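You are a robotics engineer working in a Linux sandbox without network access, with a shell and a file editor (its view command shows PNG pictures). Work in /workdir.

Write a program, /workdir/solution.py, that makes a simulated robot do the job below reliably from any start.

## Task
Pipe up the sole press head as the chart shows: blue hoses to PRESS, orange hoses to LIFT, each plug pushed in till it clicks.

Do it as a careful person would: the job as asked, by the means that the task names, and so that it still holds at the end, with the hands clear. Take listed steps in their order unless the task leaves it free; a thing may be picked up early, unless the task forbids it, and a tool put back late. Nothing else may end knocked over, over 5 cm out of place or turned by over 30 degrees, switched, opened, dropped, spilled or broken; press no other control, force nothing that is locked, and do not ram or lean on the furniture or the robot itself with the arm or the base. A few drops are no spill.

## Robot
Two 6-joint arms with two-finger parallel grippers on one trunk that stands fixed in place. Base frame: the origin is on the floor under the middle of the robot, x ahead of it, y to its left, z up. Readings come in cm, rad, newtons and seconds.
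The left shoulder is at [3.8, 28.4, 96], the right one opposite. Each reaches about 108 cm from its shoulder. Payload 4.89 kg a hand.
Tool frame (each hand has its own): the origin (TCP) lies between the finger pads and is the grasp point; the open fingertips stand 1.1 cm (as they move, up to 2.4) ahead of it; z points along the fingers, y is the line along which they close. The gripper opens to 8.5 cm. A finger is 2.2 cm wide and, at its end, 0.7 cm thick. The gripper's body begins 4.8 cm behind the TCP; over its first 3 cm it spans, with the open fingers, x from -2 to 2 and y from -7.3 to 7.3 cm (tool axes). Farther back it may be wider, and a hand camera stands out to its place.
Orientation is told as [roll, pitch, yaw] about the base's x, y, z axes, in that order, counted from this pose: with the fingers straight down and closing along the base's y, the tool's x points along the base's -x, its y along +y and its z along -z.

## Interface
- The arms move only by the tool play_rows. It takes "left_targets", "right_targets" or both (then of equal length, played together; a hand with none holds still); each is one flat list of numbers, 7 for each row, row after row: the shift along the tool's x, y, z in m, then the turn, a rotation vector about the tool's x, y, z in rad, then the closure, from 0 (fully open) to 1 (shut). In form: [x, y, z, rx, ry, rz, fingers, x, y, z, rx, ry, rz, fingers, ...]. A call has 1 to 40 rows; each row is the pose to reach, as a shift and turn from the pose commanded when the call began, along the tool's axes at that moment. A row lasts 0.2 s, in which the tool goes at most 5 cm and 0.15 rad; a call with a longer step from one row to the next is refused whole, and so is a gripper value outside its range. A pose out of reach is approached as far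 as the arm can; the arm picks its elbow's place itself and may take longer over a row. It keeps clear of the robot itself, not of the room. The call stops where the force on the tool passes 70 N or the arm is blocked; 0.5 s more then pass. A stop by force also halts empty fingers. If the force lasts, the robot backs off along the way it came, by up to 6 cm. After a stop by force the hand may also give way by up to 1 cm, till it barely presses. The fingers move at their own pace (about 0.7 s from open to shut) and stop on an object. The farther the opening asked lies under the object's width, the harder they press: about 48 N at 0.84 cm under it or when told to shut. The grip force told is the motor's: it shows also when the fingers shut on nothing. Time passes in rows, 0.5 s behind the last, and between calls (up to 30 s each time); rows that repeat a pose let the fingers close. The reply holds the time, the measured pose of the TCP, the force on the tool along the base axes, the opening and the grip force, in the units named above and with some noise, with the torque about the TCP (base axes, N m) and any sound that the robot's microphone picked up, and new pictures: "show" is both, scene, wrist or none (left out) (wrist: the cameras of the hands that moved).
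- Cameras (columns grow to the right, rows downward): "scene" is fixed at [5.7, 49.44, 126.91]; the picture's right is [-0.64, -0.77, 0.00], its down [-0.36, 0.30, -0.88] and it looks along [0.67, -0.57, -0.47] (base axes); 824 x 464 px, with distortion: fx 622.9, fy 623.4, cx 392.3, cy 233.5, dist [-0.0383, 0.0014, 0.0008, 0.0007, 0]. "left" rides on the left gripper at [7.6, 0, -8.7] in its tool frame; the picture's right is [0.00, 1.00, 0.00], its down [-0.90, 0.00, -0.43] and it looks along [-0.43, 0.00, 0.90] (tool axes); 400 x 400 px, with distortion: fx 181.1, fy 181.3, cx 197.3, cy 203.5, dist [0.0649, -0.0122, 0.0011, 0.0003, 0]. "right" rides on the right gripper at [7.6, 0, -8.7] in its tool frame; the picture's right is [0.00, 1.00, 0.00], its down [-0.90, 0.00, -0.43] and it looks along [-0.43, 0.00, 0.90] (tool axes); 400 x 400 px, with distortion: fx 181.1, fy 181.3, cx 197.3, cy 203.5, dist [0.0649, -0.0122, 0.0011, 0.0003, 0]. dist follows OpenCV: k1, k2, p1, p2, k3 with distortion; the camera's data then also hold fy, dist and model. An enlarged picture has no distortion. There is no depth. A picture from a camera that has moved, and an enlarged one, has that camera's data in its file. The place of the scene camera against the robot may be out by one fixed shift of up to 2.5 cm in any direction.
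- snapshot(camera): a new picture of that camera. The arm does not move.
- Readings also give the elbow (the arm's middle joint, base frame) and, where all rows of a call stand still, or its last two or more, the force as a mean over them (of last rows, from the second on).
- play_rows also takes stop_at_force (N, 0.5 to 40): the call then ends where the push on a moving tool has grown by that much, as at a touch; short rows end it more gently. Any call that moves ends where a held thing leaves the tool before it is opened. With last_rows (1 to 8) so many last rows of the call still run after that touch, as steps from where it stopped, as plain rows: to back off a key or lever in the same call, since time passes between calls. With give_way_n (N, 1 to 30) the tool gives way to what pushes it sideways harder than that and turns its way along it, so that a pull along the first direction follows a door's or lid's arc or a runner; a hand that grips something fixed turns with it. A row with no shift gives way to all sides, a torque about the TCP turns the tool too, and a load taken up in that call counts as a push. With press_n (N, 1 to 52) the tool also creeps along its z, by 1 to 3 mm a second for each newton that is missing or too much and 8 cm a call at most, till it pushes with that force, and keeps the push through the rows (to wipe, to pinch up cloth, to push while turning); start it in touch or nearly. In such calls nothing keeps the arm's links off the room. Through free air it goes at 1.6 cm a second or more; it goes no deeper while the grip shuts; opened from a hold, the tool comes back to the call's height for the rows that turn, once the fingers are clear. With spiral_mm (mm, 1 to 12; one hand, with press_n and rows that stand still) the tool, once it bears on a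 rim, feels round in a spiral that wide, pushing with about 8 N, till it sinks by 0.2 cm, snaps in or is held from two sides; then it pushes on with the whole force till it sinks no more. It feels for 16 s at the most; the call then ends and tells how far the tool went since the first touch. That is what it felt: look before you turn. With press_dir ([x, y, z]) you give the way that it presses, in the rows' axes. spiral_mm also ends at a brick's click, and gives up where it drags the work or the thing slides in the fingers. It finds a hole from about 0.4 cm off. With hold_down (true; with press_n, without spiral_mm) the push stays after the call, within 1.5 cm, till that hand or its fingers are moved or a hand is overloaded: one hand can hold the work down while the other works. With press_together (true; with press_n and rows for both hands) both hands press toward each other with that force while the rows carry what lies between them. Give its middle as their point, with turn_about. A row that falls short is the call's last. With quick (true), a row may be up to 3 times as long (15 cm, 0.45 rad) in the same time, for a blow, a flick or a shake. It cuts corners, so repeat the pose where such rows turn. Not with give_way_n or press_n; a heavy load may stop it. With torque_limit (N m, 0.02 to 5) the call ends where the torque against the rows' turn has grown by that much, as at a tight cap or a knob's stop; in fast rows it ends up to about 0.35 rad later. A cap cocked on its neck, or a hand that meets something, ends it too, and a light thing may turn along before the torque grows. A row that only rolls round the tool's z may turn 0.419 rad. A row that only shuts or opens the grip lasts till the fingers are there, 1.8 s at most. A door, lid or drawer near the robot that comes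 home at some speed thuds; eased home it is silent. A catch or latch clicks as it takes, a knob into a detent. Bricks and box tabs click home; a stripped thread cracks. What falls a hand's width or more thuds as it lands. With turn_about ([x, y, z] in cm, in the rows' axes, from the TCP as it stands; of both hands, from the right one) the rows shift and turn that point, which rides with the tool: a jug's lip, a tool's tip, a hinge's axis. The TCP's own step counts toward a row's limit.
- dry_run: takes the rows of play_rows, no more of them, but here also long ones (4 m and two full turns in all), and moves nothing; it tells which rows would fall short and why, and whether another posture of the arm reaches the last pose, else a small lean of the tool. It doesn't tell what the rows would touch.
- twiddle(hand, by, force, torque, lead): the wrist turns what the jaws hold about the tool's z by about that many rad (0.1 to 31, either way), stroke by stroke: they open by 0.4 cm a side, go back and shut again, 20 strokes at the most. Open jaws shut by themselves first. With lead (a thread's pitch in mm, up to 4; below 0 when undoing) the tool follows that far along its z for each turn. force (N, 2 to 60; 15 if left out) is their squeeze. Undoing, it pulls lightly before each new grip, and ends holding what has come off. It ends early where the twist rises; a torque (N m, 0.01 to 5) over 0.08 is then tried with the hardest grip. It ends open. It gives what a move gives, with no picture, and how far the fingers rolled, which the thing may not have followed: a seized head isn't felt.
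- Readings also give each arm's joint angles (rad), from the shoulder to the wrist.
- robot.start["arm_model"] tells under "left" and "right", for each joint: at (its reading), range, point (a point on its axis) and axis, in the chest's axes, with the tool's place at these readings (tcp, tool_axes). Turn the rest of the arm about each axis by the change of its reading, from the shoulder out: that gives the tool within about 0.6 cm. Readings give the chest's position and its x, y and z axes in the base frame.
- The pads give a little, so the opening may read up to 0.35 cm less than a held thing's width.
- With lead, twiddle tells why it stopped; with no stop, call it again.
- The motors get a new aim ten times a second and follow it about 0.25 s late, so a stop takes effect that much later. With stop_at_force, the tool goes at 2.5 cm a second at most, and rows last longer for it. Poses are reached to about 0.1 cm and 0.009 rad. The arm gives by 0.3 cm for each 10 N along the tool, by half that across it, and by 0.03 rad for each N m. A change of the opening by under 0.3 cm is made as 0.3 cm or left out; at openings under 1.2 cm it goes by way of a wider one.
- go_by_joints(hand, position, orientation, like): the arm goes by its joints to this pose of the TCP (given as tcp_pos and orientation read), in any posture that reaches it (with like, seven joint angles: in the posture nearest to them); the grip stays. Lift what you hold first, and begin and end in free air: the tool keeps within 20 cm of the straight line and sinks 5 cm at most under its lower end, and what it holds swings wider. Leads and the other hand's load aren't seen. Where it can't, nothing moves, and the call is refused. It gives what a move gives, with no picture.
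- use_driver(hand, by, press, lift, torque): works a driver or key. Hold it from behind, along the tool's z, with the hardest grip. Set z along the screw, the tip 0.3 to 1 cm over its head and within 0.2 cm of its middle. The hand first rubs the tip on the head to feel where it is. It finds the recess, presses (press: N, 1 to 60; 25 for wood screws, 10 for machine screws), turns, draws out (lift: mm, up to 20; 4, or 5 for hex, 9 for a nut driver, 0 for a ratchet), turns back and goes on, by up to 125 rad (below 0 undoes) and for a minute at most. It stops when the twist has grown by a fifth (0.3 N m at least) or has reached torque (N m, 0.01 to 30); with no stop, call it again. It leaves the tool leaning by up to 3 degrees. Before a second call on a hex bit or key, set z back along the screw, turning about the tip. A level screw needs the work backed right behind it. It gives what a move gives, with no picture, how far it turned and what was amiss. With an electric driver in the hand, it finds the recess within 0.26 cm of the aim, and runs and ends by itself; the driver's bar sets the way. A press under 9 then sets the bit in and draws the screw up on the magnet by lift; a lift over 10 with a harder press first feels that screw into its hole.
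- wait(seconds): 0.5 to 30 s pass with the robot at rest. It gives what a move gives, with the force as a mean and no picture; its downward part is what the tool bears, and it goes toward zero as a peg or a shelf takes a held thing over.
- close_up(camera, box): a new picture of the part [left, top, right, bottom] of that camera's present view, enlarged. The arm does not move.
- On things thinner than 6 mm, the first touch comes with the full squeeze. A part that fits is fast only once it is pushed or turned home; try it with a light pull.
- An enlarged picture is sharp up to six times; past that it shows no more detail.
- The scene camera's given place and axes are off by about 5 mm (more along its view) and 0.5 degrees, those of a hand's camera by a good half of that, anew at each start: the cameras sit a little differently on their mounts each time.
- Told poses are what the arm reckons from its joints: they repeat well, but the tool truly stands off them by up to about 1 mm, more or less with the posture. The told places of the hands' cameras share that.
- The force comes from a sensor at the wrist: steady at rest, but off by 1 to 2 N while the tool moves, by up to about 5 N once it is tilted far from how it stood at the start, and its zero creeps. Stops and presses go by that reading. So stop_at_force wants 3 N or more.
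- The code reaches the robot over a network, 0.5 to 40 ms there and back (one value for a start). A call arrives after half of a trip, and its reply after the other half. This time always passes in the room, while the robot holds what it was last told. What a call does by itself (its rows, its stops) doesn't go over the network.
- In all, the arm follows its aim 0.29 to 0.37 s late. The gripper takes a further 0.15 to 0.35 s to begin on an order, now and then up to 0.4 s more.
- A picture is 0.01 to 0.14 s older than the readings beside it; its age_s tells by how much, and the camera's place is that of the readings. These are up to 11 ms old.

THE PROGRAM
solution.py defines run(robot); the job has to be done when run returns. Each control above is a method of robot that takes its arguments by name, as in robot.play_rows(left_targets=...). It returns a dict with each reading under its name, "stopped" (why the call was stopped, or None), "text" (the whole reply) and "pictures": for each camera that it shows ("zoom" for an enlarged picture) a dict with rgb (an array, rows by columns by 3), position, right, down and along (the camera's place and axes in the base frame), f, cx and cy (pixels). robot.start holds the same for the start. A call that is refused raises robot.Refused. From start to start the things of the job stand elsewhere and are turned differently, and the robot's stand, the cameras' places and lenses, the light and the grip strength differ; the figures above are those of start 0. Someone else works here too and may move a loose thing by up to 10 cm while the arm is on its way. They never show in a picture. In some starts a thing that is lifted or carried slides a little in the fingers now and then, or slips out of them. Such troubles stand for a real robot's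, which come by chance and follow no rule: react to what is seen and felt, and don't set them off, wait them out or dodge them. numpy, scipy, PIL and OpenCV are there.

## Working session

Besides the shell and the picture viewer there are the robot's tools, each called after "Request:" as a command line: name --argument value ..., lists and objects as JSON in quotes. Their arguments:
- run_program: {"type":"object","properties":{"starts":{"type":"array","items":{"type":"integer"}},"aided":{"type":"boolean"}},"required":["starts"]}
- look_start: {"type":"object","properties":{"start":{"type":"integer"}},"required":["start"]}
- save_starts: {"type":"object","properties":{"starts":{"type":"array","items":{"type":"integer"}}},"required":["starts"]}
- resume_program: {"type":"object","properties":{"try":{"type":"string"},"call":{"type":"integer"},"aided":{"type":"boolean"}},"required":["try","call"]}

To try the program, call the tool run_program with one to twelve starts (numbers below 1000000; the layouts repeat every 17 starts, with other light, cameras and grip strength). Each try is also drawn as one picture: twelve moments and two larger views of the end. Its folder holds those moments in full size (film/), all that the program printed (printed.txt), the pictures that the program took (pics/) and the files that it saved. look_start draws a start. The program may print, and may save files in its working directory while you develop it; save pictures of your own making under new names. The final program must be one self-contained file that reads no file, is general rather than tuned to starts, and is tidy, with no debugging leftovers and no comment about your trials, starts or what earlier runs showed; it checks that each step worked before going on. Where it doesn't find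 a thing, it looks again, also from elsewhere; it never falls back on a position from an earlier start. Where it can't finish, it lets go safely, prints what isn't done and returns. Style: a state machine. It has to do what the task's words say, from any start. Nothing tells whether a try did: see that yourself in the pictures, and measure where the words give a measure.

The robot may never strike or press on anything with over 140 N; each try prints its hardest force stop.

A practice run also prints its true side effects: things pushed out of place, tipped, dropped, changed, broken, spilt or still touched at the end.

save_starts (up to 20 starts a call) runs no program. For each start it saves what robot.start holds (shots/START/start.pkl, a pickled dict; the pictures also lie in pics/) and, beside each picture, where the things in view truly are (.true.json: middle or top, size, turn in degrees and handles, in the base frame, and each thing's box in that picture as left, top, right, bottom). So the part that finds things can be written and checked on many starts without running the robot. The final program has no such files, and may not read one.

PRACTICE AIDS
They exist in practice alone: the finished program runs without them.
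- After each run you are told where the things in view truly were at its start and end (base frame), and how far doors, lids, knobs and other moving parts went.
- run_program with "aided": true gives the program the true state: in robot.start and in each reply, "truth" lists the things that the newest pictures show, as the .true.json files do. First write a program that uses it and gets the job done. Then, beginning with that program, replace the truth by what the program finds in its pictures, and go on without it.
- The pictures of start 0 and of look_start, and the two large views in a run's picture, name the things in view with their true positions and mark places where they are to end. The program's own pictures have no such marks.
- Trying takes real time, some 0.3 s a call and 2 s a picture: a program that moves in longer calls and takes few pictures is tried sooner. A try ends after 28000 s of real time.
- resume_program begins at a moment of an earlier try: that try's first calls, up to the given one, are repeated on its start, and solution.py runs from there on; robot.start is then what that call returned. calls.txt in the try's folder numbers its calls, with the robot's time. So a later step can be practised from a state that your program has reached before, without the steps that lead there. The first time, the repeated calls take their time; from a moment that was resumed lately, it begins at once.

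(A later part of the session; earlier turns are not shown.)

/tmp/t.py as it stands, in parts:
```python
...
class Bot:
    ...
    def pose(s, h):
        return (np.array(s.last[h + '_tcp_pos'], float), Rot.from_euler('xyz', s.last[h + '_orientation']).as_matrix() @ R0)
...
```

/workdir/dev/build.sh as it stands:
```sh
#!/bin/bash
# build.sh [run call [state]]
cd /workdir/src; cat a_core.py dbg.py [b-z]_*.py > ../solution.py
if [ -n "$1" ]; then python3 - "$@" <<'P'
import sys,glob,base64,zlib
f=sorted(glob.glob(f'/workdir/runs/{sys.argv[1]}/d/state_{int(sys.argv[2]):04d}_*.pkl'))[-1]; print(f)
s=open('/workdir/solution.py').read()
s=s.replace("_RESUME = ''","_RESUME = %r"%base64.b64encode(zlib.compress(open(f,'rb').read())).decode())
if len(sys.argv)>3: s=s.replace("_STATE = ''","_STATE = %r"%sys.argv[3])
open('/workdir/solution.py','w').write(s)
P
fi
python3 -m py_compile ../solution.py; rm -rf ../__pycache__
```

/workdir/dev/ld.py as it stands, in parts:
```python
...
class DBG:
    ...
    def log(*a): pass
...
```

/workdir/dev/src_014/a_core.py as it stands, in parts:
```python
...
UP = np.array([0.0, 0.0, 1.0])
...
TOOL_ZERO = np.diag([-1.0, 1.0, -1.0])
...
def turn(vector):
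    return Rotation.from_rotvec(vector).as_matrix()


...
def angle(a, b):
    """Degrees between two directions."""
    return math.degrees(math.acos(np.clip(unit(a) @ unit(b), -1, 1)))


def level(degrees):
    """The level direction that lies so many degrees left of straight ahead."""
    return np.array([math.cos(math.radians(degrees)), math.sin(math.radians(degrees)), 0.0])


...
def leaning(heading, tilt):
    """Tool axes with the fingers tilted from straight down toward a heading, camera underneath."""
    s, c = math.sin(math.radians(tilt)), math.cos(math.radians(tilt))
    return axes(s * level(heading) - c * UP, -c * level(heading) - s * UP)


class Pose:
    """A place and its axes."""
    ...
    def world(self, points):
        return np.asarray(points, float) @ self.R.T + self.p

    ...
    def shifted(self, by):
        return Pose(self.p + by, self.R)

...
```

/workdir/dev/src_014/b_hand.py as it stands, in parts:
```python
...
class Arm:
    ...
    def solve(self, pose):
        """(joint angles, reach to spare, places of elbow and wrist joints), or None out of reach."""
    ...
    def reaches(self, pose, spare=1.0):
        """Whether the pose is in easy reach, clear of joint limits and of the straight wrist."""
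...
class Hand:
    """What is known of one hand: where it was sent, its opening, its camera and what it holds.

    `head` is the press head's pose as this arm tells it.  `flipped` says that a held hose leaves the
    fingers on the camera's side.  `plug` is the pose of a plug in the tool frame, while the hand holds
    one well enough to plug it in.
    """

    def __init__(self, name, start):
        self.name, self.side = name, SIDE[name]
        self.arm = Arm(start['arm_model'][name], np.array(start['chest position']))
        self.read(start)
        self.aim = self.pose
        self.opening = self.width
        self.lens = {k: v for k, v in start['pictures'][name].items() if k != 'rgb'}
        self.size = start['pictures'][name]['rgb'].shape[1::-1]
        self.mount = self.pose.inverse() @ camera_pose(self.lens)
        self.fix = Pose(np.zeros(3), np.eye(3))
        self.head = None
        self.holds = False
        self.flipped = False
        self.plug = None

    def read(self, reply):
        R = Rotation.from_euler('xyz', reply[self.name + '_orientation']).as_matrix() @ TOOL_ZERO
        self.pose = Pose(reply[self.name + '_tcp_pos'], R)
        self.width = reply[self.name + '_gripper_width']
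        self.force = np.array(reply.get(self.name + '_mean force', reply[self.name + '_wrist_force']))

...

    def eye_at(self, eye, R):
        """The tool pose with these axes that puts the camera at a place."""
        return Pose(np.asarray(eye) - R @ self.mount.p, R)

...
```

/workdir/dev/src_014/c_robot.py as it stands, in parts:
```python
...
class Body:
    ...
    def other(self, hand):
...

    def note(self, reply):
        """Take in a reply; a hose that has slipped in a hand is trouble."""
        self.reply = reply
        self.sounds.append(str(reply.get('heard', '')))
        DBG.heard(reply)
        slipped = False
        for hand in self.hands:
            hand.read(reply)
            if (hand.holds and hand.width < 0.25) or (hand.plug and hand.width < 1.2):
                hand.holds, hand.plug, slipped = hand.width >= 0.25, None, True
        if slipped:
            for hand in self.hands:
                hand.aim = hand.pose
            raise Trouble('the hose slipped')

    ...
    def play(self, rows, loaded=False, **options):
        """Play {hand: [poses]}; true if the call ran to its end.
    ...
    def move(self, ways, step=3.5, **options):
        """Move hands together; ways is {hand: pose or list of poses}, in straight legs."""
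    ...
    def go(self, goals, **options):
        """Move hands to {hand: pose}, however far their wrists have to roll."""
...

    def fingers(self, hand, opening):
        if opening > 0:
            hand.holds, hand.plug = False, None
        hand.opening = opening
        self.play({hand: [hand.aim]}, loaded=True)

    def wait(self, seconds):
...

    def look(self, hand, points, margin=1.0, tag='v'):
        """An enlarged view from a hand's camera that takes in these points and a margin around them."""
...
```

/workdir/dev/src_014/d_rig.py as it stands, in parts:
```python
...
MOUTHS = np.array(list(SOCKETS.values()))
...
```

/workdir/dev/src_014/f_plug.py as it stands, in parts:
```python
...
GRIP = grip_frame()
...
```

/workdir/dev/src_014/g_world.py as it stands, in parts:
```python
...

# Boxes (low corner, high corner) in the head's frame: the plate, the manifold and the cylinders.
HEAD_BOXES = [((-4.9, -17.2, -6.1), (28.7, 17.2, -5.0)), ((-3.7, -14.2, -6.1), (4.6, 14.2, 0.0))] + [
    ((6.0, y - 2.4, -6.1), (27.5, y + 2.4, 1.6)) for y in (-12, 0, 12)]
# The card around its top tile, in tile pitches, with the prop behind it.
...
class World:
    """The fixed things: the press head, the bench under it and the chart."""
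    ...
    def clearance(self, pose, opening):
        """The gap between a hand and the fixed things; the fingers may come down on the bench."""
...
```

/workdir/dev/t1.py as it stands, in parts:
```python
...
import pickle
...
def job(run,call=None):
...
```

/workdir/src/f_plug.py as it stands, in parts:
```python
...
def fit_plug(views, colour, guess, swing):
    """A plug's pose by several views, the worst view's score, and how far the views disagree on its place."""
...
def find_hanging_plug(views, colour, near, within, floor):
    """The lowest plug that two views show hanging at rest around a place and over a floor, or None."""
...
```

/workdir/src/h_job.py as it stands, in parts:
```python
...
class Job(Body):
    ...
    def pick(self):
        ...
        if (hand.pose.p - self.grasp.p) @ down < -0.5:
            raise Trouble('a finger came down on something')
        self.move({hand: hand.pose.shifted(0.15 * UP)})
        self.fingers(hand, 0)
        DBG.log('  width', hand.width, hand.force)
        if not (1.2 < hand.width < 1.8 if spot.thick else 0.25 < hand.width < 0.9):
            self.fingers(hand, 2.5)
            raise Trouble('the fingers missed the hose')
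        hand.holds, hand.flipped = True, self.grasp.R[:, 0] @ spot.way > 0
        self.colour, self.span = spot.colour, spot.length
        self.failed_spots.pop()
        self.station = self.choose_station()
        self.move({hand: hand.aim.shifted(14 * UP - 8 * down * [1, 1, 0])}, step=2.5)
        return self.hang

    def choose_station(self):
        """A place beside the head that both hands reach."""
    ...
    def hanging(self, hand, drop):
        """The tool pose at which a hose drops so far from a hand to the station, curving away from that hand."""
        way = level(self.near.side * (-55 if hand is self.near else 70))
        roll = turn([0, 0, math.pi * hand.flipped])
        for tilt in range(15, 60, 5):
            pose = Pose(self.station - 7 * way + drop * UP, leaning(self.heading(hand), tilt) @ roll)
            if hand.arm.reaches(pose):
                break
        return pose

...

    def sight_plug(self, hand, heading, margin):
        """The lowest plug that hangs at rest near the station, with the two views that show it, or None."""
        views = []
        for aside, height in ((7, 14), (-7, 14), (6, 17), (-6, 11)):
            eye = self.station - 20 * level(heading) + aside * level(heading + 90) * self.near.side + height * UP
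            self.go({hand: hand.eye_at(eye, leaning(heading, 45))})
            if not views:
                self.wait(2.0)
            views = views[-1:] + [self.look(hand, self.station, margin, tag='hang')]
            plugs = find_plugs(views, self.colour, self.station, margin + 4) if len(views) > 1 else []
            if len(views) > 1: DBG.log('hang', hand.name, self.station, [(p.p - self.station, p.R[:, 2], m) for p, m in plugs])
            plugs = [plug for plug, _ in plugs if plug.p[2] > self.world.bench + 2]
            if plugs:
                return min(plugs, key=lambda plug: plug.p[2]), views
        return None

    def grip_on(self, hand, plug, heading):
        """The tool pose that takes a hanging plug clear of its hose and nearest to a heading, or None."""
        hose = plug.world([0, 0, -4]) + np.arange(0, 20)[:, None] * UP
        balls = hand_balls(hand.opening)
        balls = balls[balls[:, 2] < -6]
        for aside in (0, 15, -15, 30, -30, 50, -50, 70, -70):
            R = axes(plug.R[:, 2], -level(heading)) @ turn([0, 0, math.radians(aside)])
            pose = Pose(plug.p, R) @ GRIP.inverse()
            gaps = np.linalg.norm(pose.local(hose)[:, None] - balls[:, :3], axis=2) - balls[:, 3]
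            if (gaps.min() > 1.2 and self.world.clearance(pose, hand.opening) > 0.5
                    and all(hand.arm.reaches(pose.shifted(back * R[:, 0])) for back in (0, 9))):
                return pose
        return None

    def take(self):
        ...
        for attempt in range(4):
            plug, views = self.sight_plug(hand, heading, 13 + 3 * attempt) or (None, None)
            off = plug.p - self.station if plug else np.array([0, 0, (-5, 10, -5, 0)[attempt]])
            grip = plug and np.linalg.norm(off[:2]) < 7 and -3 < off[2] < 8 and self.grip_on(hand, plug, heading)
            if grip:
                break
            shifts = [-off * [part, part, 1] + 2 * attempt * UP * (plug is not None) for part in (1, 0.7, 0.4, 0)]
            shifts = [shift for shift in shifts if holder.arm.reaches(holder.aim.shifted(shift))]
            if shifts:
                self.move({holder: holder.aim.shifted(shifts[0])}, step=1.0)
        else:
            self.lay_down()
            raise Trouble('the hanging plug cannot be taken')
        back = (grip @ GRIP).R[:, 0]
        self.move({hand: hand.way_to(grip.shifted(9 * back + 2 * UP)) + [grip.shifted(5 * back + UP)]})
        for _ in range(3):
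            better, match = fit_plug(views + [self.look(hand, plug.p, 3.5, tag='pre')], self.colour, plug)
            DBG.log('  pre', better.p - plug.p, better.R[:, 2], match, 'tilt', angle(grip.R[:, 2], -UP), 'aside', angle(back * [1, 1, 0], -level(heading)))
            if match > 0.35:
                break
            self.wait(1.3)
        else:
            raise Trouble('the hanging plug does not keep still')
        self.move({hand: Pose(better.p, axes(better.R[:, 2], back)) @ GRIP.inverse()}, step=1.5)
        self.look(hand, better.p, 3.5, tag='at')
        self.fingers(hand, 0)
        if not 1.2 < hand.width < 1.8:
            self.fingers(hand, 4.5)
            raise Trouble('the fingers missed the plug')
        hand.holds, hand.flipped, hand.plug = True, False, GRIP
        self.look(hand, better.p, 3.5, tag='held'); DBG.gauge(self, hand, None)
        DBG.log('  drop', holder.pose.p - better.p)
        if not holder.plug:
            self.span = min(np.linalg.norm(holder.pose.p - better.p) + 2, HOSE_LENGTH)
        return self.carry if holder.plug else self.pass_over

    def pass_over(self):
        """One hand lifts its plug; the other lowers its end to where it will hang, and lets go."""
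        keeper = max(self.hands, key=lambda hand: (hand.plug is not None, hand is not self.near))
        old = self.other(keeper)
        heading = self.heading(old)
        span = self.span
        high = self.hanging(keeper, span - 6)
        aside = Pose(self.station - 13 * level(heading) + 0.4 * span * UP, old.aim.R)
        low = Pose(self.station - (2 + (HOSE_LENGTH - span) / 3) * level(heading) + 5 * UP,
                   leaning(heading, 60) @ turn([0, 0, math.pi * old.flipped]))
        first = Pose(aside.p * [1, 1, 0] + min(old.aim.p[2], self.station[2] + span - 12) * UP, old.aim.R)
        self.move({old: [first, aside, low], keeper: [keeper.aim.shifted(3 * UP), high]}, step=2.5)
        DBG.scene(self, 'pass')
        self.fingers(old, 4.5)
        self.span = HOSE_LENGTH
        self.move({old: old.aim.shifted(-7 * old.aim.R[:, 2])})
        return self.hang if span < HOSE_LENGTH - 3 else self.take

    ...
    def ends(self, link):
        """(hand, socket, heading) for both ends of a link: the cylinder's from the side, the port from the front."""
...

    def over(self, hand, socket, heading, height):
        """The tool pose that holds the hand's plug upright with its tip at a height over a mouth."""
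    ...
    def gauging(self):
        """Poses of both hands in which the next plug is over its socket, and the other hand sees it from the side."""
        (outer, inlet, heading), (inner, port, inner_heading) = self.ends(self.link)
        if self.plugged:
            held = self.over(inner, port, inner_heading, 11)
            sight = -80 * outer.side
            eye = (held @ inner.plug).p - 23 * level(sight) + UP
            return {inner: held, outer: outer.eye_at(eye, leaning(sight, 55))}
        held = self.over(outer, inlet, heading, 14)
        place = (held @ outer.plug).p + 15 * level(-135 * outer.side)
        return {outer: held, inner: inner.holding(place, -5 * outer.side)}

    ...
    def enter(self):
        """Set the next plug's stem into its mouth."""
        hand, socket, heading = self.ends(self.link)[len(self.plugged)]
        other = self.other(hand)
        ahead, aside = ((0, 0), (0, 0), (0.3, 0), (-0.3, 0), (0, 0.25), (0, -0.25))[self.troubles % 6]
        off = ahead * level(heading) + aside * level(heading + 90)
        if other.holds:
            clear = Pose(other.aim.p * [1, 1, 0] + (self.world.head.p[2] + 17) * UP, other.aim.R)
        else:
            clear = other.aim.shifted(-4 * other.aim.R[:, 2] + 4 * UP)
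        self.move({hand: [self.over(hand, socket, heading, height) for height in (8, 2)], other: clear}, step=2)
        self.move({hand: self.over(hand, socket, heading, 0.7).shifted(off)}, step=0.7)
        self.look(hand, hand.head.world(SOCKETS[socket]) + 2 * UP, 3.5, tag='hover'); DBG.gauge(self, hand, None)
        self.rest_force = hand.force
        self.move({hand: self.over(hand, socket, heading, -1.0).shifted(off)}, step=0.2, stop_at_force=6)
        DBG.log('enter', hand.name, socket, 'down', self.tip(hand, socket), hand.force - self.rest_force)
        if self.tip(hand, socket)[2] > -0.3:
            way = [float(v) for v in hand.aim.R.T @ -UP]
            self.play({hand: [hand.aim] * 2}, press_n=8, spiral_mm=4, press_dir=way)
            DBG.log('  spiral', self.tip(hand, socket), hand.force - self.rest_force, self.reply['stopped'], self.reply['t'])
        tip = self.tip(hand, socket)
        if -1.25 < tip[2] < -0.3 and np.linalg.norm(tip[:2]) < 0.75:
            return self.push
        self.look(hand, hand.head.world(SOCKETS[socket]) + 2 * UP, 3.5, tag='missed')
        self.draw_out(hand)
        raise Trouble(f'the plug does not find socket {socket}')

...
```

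View /workdir/start0/pics/000_scene.png

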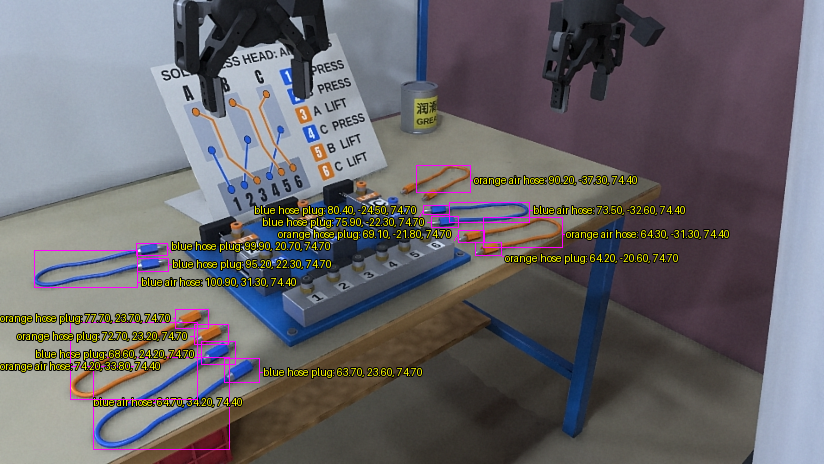

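```bash
cd /workdir/src && python3 - <<'P'
import re
def sub(f,a,b,n=1):
    s=open(f).read(); assert s.count(a)>=1,(f,a); 
    if n==1: assert s.count(a)==1,(f,a,s.count(a))
    open(f,'w').write(s.replace(a,b))
# one attribute for how a hand holds
sub('b_hand.py','''`head` is the press head's pose as this arm tells it.  `flipped` says that a held hose leaves the
    fingers on the camera's side.  `plug` is the pose of a plug in the tool frame, while the hand holds
    one well enough to plug it in.''','''`head` is the press head's pose as this arm tells it.  `hold` is None for an empty hand, 'flat' for a hose
    pinched off the bench, 'flipped' where that leaves the fingers on the camera's side, and 'upright' for a plug
    taken as it hung.  `plug` is that plug's pose in the tool frame, while it sits well enough to be plugged in.''')
sub('b_hand.py','''        self.holds = False
        self.flipped = False
''','''        self.hold = None
''')
sub('b_hand.py','''    def eye_at(self, eye, R):''','''    def leading(self, heading, tilt):
        """Tool axes, tilted so far, at which the held hose leaves the fingers toward a heading."""
        return leaning(heading, tilt) @ turn([0, 0, math.pi * (self.hold == 'flipped')])

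    def eye_at(self, eye, R):''')
sub('c_robot.py','''            if (hand.holds and hand.width < 0.25) or (hand.plug and hand.width < 1.2):
                hand.holds, hand.plug, slipped = hand.width >= 0.25, None, True''','''            if (hand.hold and hand.width < 0.25) or (hand.plug and hand.width < 1.2):
                hand.hold, hand.plug, slipped = hand.hold if hand.width >= 0.25 else None, None, True''')
sub('c_robot.py','hand.holds, hand.plug = False, None','hand.hold, hand.plug = None, None')
f='h_job.py'
sub(f,"hand.holds, hand.flipped = True, self.grasp.R[:, 0] @ spot.way > 0","hand.hold = 'flipped' if self.grasp.R[:, 0] @ spot.way > 0 else 'flat'")
sub(f,"hand.holds, hand.flipped, hand.plug = True, False, GRIP","hand.hold, hand.plug = 'upright', GRIP",2)
sub(f,"""        roll = turn([0, 0, math.pi * hand.flipped])
""","")
sub(f,"leaning(self.heading(hand), tilt) @ roll)","hand.leading(self.heading(hand), tilt))")
sub(f,"leaning(heading, 60) @ turn([0, 0, math.pi * old.flipped]))","old.leading(heading, 35 if old.hold == 'upright' else 60))")
s=open(f).read().replace('.holds','.hold'); open(f,'w').write(s)
a=s.index('    def sight_plug'); b=s.index('    def grip_on')
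s=s[:a]+'''    def sight_plug(self, hand, heading, margin):
        """The lowest plug that hangs at rest near the station, with the two views that show it, or None."""
        views = []
        for aside, height in ((9, 19), (-9, 19), (8, 23), (-7, 16)):
            eye = self.station - 27 * level(heading) + aside * level(heading + 90) * self.near.side + height * UP
            self.go({hand: hand.eye_at(eye, leaning(heading, 42))})
            if not views:
                self.wait(4.5)
            views = views[-1:] + [self.look(hand, self.station, margin, tag='hang')]
            if len(views) > 1:
                plug = find_hanging_plug(views, self.colour, self.station, margin + 4, self.world.bench + 2)
                if plug:
                    return plug, views
        return None

'''+s[b:]
open(f,'w').write(s)
sub(f,'''            if (gaps.min() > 1.2 and self.world.clearance(pose, hand.opening) > 0.5
                    and all(hand.arm.reaches(pose.shifted(back * R[:, 0])) for back in (0, 9))):
                return pose''','''            way = [pose.shifted(back * (R[:, 0] + 0.2 * UP)) for back in (0, 5, 9)]
            if gaps.min() > 1.2 and all(hand.arm.reaches(p) and self.world.clearance(p, hand.opening) > 0.5 for p in way):
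                return pose''')
sub(f,'''            if shifts:
                self.move({holder: holder.aim.shifted(shifts[0])}, step=1.0)''','''            brush_bench = [holder.aim.shifted(-9 * UP)] if attempt and not plug else []
            if shifts:
                self.move({holder: brush_bench + [holder.aim.shifted(shifts[0])]}, step=1.0)''')
sub(f,'''            better, match = fit_plug(views + [self.look(hand, plug.p, 3.5, tag='pre')], self.colour, plug)
            DBG.log('  pre', better.p - plug.p, better.R[:, 2], match, 'tilt',''','''            better, score, miss = fit_plug(views + [self.look(hand, plug.p, 3.5, tag='pre')], self.colour, plug, 8)
            DBG.log('  pre', better.p - plug.p, better.R[:, 2], score, miss, 'tilt',''')
sub(f,"if match > 0.35:","if score > 3.5 and miss < 0.25:")
sub(f,"held = self.over(outer, inlet, heading, 14)","held = self.over(outer, (inlet[0], 'PRESS'), heading, 14)")
sub(f,'''        """Poses of both hands in which the next plug is over its socket, and the other hand sees it from the side."""''','''        """Poses of both hands in which the next plug is near its socket, and the other hand sees it from the side."""''')
sub(f,'''        if other.hold:
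            clear = Pose(other.aim.p * [1, 1, 0] + (self.world.head.p[2] + 17) * UP, other.aim.R)
        else:
            clear = other.aim.shifted(-4 * other.aim.R[:, 2] + 4 * UP)
        self.move({hand: [self.over(hand, socket, heading, height) for height in (8, 2)], other: clear}, step=2)''','''        way = [self.over(hand, socket, heading, height) for height in (10, 2)]
        if other.hold:
            along = other.aim.p + way[0].p - hand.aim.p
            clear = Pose(along * [1, 1, 0] + (self.world.head.p[2] + 17) * UP, other.aim.R)
        else:
            clear = other.aim.shifted(-4 * other.aim.R[:, 2] + 4 * UP)
        self.move({hand: way, other: clear}, step=2)''')
sub(f,'''            way = [float(v) for v in hand.aim.R.T @ -UP]
            self.play({hand: [hand.aim] * 2}, press_n=8, spiral_mm=4, press_dir=way)''','''            down = [float(v) for v in hand.aim.R.T @ -UP]
            self.play({hand: [hand.aim] * 2}, press_n=8, spiral_mm=4, press_dir=down)''')
sub('g_world.py','''# Boxes (low corner, high corner) in the head's frame: the plate, the manifold and the cylinders.
HEAD_BOXES = [((-4.9, -17.2, -6.1), (28.7, 17.2, -5.0)), ((-3.7, -14.2, -6.1), (4.6, 14.2, 0.0))] + [
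    ((6.0, y - 2.4, -6.1), (27.5, y + 2.4, 1.6)) for y in (-12, 0, 12)]''','''# Boxes (low corner, high corner) in the head's frame: the plate, the manifold, the cylinders and the plugs on them.
HEAD_BOXES = [((-4.9, -17.2, -6.1), (28.7, 17.2, -5.0)), ((-3.7, -14.2, -6.1), (4.6, 14.2, 0.0)),
              *(((6.0, y - 2.4, -6.1), (27.5, y + 2.4, 1.6)) for y in (-12, 0, 12)),
              *(((x - 0.8, y - 0.8, z), (x + 0.8, y + 0.8, z + 3.6)) for x, y, z in MOUTHS)]''')
P
grep -n "flipped\|PLUG_CORNERS\|PLUG_RADIUS\|TUBE\|find_plugs" *.py; cd ../dev; cat > t3.py <<'P'
from t1 import *
j=job('014_start2')
for h in j.hands: h.hold='upright'
bad=0
for hx in (68.5,73.5):
  for hy in (-5,5):
   for yaw in (-6,6):
    H=Pose([hx,hy,80.1],turn([0,0,math.radians(yaw)])); j.world=World(H)
    for h in j.hands: h.head=H; h.plug=GRIP
    for link in ((1,('A','PRESS')),(2,('B','PRESS')),(3,('A','LIFT')),(4,('C','PRESS')),(5,('B','LIFT')),(6,('C','LIFT'))):
        j.link=link
        for pl in ([],[1]):
            j.plugged=pl
            for h,p in j.gauging().items():
                if not all(h.arm.reaches(p.shifted(d*UP)) for d in(-2.5,3)): print(hx,hy,yaw,link,pl,h.name,h.arm.solve(p) and h.arm.solve(p)[:2])
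        for h,so,he in j.ends(link):
            for ht in (-1.4,10):
                p=j.over(h,so,he,ht)
                if not h.arm.reaches(p): print('seat',hx,hy,yaw,link,h.name,ht,h.arm.solve(p) and h.arm.solve(p)[1])
    for j.near in j.hands:
        j.station=j.choose_station()
        for hand in j.hands:
            heading=j.near.side*(-20 if hand is j.near else 48)
            for aside, height in ((9, 19), (-9, 19), (8, 23), (-7, 16)):
                eye = j.station - 27 * level(heading) + aside * level(heading + 90) * j.near.side + height * UP
                p=hand.eye_at(eye, leaning(heading, 42))
                if not hand.arm.reaches(p): print('sight',hx,hy,yaw,hand.name,j.near.name,aside,hand.arm.solve(p)[:2])
            hand.opening=4.5
            for dz in (-3,0,7):
              g=j.grip_on(hand,Pose(j.station+dz*UP,TOOL_ZERO),heading)
              if not g or angle((g@GRIP).R[:,0],-level(heading))>1: print('grip',hx,hy,yaw,hand.name,j.near.name,dz,g and angle((g@GRIP).R[:,0],-level(heading)))
P
python3 t3.py; grep -h "^ *[0-9]* #[0-9]* head" ../runs/*/log.txt | head -30
```

```text
b_hand.py:57:    pinched off the bench, 'flipped' where that leaves the fingers on the camera's side, and 'upright' for a plug
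b_hand.py:87:        return leaning(heading, tilt) @ turn([0, 0, math.pi * (self.hold == 'flipped')])
h_job.py:183:        hand.hold = 'flipped' if self.grasp.R[:, 0] @ spot.way > 0 else 'flat'
grip 68.5 -5 -6 right left -3 15.000000000000018
grip 68.5 5 6 left right -3 15.000000000000018
seat 73.5 -5 -6 (5, ('B', 'LIFT')) left 10 0.2872856697906627
   3 #1 head [67.98 -0.22 80.00]
   3 #1 head [68.01 -0.12 80.00]
   2 #1 head [68.01 -0.12 80.00]
   4 #2 head [68.15 -4.73 80.00]
```

```bash
cd /workdir && dev/build.sh && python3 - <<'P'
import ast,builtins,sys
src=open('/workdir/solution.py').read(); t=ast.parse(src)
g={}; exec(compile(src,'s','exec'),g)
import symtable
def walk(tab):
    for s in tab.get_symbols():
        if s.is_global() and s.is_referenced() and s.get_name() not in g and not hasattr(builtins,s.get_name()): print('undefined',tab.get_name(),s.get_name())
    for c in tab.get_children(): walk(c)
walk(symtable.symtable(src,'s','exec'))
P
```

```text
undefined top port
undefined top letter
undefined top y
undefined top use
undefined top x
undefined top colour
```

Request:
run_program --starts '[0,2,5,9]' --aided true

```text
start 0: the program ran to its end; ended at 729 s after 456 calls; force stops 0; side effects: none; picture: runs/015_start0/film.png
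truly, at the start (base frame, cm): blue air hose middle [64.7, 34.2, 74.4]; blue hose plug middle [63.7, 23.6, 74.7], turned -111.0 degrees; blue hose plug middle [68.6, 24.2, 74.7], turned -36.0 degrees; blue air hose middle [73.5, -32.6, 74.4]; blue hose plug middle [75.9, -22.3, 74.7], turned -147.0 degrees; blue hose plug middle [80.4, -24.5, 74.7], turned -70.0 degrees; orange air hose middle [74.2, 33.8, 74.4]; orange hose plug middle [72.7, 23.2, 74.7], turned -39.0 degrees; orange hose plug middle [77.7, 23.7, 74.7], turned -59.0 degrees; blue air hose middle [100.9, 31.3, 74.4]; blue hose plug middle [95.2, 22.3, 74.7], turned -138.0 degrees; blue hose plug middle [99.9, 20.7, 74.7], turned -63.0 degrees; orange air hose middle [64.3, -31.3, 74.4]; orange hose plug middle [64.2, -20.6, 74.7], turned -60.0 degrees; orange hose plug middle [69.1, -21.8, 74.7], turned -85.0 degrees; orange air hose middle [90.2, -37.3, 74.4]
truly, at the end (base frame, cm): blue air hose middle [74.3, 5.9, 90.9]; blue hose plug middle [68.5, 6.6, 80.8], turned 128.0 degrees; blue hose plug middle [77.5, 0.0, 82.3], turned -58.0 degrees; blue air hose middle [71.2, 12.4, 91.3]; blue hose plug middle [77.5, 12.0, 82.3], turned 146.0 degrees; blue hose plug middle [68.5, 11.0, 80.7], turned -176.0 degrees; orange air hose middle [78.1, -5.8, 89.9]; orange hose plug middle [86.0, 0.0, 82.3], turned 47.0 degrees; orange hose plug middle [68.5, -6.6, 80.8], turned -139.0 degrees; blue air hose middle [70.8, -9.6, 85.6]; blue hose plug middle [68.5, -2.2, 80.7], turned 136.0 degrees; blue hose plug middle [77.5, -12.0, 82.3], turned -62.0 degrees; orange air hose middle [77.0, -13.0, 90.8]; orange hose plug middle [68.5, -11.0, 80.7], turned -134.0 degrees; orange hose plug middle [86.0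, -12.0, 82.3], turned -94.0 degrees; orange air hose middle [78.5, 4.4, 89.3]

start 2: the program ran to its end; ended at 809 s after 487 calls; force stops 0; side effects: none; picture: runs/015_start2/film.png
truly, at the start (base frame, cm): blue air hose middle [72.0, 29.0, 74.6]; blue hose plug middle [66.0, 20.0, 74.7], turned 3.0 degrees; blue hose plug middle [70.8, 18.5, 74.7], turned -31.0 degrees; blue air hose middle [77.3, -38.5, 74.4]; blue hose plug middle [74.8, -28.2, 74.7], turned -121.0 degrees; blue hose plug middle [79.8, -28.2, 74.7], turned -44.0 degrees; orange air hose middle [77.1, 32.0, 74.6]; orange hose plug middle [75.1, 21.3, 74.7], turned -90.0 degrees; orange hose plug middle [80.1, 22.0, 74.7], turned -23.0 degrees; blue air hose middle [95.8, 26.8, 74.4]; blue hose plug middle [90.5, 17.5, 74.7], turned -135.0 degrees; blue hose plug middle [95.3, 16.1, 74.7], turned -60.0 degrees; orange air hose middle [64.1, -42.1, 74.4]; orange hose plug middle [64.1, -31.4, 74.7], turned -60.0 degrees; orange hose plug middle [69.0, -32.6, 74.7], turned -86.0 degrees; orange air hose middle [89.1, -35.1, 74.4]
truly, at the end (base frame, cm): blue air hose middle [72.8, 5.1, 91.5]; blue hose plug middle [77.5, 7.0, 82.3], turned 35.0 degrees; blue hose plug middle [68.5, 6.0, 80.7], turned -140.0 degrees; blue air hose middle [74.1, 0.6, 91.0]; blue hose plug middle [77.5, -5.0, 82.3], turned 141.0 degrees; blue hose plug middle [68.5, 1.6, 80.7], turned -40.0 degrees; orange air hose middle [77.2, -14.2, 90.3]; orange hose plug middle [68.4, -16.0, 80.8], turned 111.0 degrees; orange hose plug middle [86.0, -17.0, 82.3], turned -59.0 degrees; blue air hose middle [74.4, -10.1, 90.9]; blue hose plug middle [68.5, -7.2, 80.7], turned 120.0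 degrees; blue hose plug middle [77.5, -17.0, 82.3], turned -59.0 degrees; orange air hose middle [77.0, 1.3, 90.5]; orange hose plug middle [86.0, 7.0, 82.3], turned 145.0 degrees; orange hose plug middle [68.5, -2.8, 80.7], turned 169.0 degrees; orange air hose middle [78.8, -12.0, 87.7]

start 5: the program ran to its end; ended at 784 s after 466 calls; force stops 0; side effects: none; picture: runs/015_start5/film.png
truly, at the start (base frame, cm): blue air hose middle [71.1, 46.6, 74.4]; blue hose plug middle [65.9, 37.2, 74.7], turned 2.0 degrees; blue hose plug middle [70.4, 36.0, 74.7], turned -54.0 degrees; blue air hose middle [72.8, -26.0, 74.4]; blue hose plug middle [74.4, -14.8, 74.7], turned 112.0 degrees; blue hose plug middle [78.6, -17.8, 74.7], turned -162.0 degrees; orange air hose middle [78.4, 48.7, 74.4]; orange hose plug middle [75.7, 38.1, 74.7], turned 92.0 degrees; orange hose plug middle [80.3, 38.5, 74.7], turned -55.0 degrees; blue air hose middle [92.0, 40.2, 74.4]; blue hose plug middle [92.2, 29.5, 74.7], turned -104.0 degrees; blue hose plug middle [97.0, 30.7, 74.7], turned -29.0 degrees; orange air hose middle [66.6, -27.2, 74.6]; orange hose plug middle [64.5, -17.0, 74.7], turned -4.0 degrees; orange hose plug middle [69.0, -16.7, 74.7], turned -27.0 degrees; orange air hose middle [88.7, -24.1, 74.4]
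truly, at the end (base frame, cm): blue air hose middle [73.8, 16.2, 90.7]; blue hose plug middle [68.5, 16.6, 80.7], turned 141.0 degrees; blue hose plug middle [77.5, 10.0, 82.3], turned -59.0 degrees; blue air hose middle [73.6, 19.7, 91.4]; blue hose plug middle [68.5, 21.0, 80.7], turned 65.0 degrees; blue hose plug middle [77.5, 22.0, 82.3], turned -121.0 degrees; orange air hose middle [77.9, 4.3, 89.9]; orange hose plug middle [86.0, 10.0, 82.3], turned 45.0 degrees; orange hose plug middle [68.5, 3.4, 80.7], turned -139.0 degrees; blue air hose middle [74.7, 5.3, 90.6]; blue hose plug middle [68.5, 7.8, 80.7], turned 138.0 degrees; blue hose plug middle [77.5, -2.0, 82.3], turned -59.0 degrees; orange air hose middle [78.7, 14.4, 89.3]; orange hose plug middle [68.6, 12.2, 80.7], turned 67.0 degrees; orange hose plug middle [86.0, 22.0, 82.3], turned -117.0 degrees; orange air hose middle [77.6, 0.5, 90.4]

start 9: the program ran to its end; ended at 936 s after 616 calls; force stops 12, the hardest at 112 N; side effects: air blue3 a is still touched; air blue1 hose is still touched; air orange2 hose is still touched; picture: runs/015_start9/film.png
truly, at the start (base frame, cm): blue air hose middle [66.4, 32.9, 74.5]; blue hose plug middle [67.6, 22.1, 74.7], turned -170.0 degrees; blue hose plug middle [72.4, 24.2, 74.7], turned -70.0 degrees; blue air hose middle [75.6, -39.9, 74.6]; blue hose plug middle [75.9, -29.2, 74.7], turned -105.0 degrees; blue hose plug middle [80.7, -30.6, 74.7], turned 177.0 degrees; orange air hose middle [72.2, 24.7, 74.4]; orange hose plug middle [68.2, 14.7, 74.7], turned -96.0 degrees; orange hose plug middle [73.1, 14.0, 74.7], turned 75.0 degrees; blue air hose middle [89.0, 25.1, 74.4]; blue hose plug middle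 [86.0, 14.8, 74.7], turned -122.0 degrees; blue hose plug middle [91.0, 14.5, 74.7], turned -47.0 degrees; orange air hose middle [70.9, -38.1, 74.6]; orange hose plug middle [64.7, -29.8, 74.7], turned -153.0 degrees; orange hose plug middle [68.9, -27.4, 74.7], turned -150.0 degrees; orange air hose middle [97.9, -36.4, 74.4]
truly, at the end (base frame, cm): blue air hose middle [72.3, -19.4, 83.8]; blue hose plug middle [68.5, -7.3, 80.8], turned 135.0 degrees; blue hose plug middle [77.5, -17.1, 82.3], turned -105.0 degrees; blue air hose middle [71.6, 5.2, 91.4]; blue hose plug middle [77.5, 7.0, 82.3], turned 141.0 degrees; blue hose plug middle [68.5, 6.0, 80.7], turned -177.0 degrees; orange air hose middle [76.8, -7.5, 90.9]; orange hose plug middle [68.5, -11.6, 80.8], turned -32.0 degrees; orange hose plug middle [85.9, -5.0, 82.5], turned -75.0 degrees; blue air hose middle [74.8, -13.5, 79.8]; blue hose plug middle [71.3, -25.4, 80.0], turned 38.0 degrees; blue hose plug middle [71.0, 0.9, 78.4], turned -178.0 degrees; orange air hose middle [74.9, -21.6, 82.5]; orange hose plug middle [68.5, -16.0, 80.7], turned -159.0 degrees; orange hose plug middle [86.0, -17.0, 82.3], turned -61.0 degrees; orange air hose middle [78.5, -0.6, 89.4]
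Not done: port 2 to B PRESS.
```

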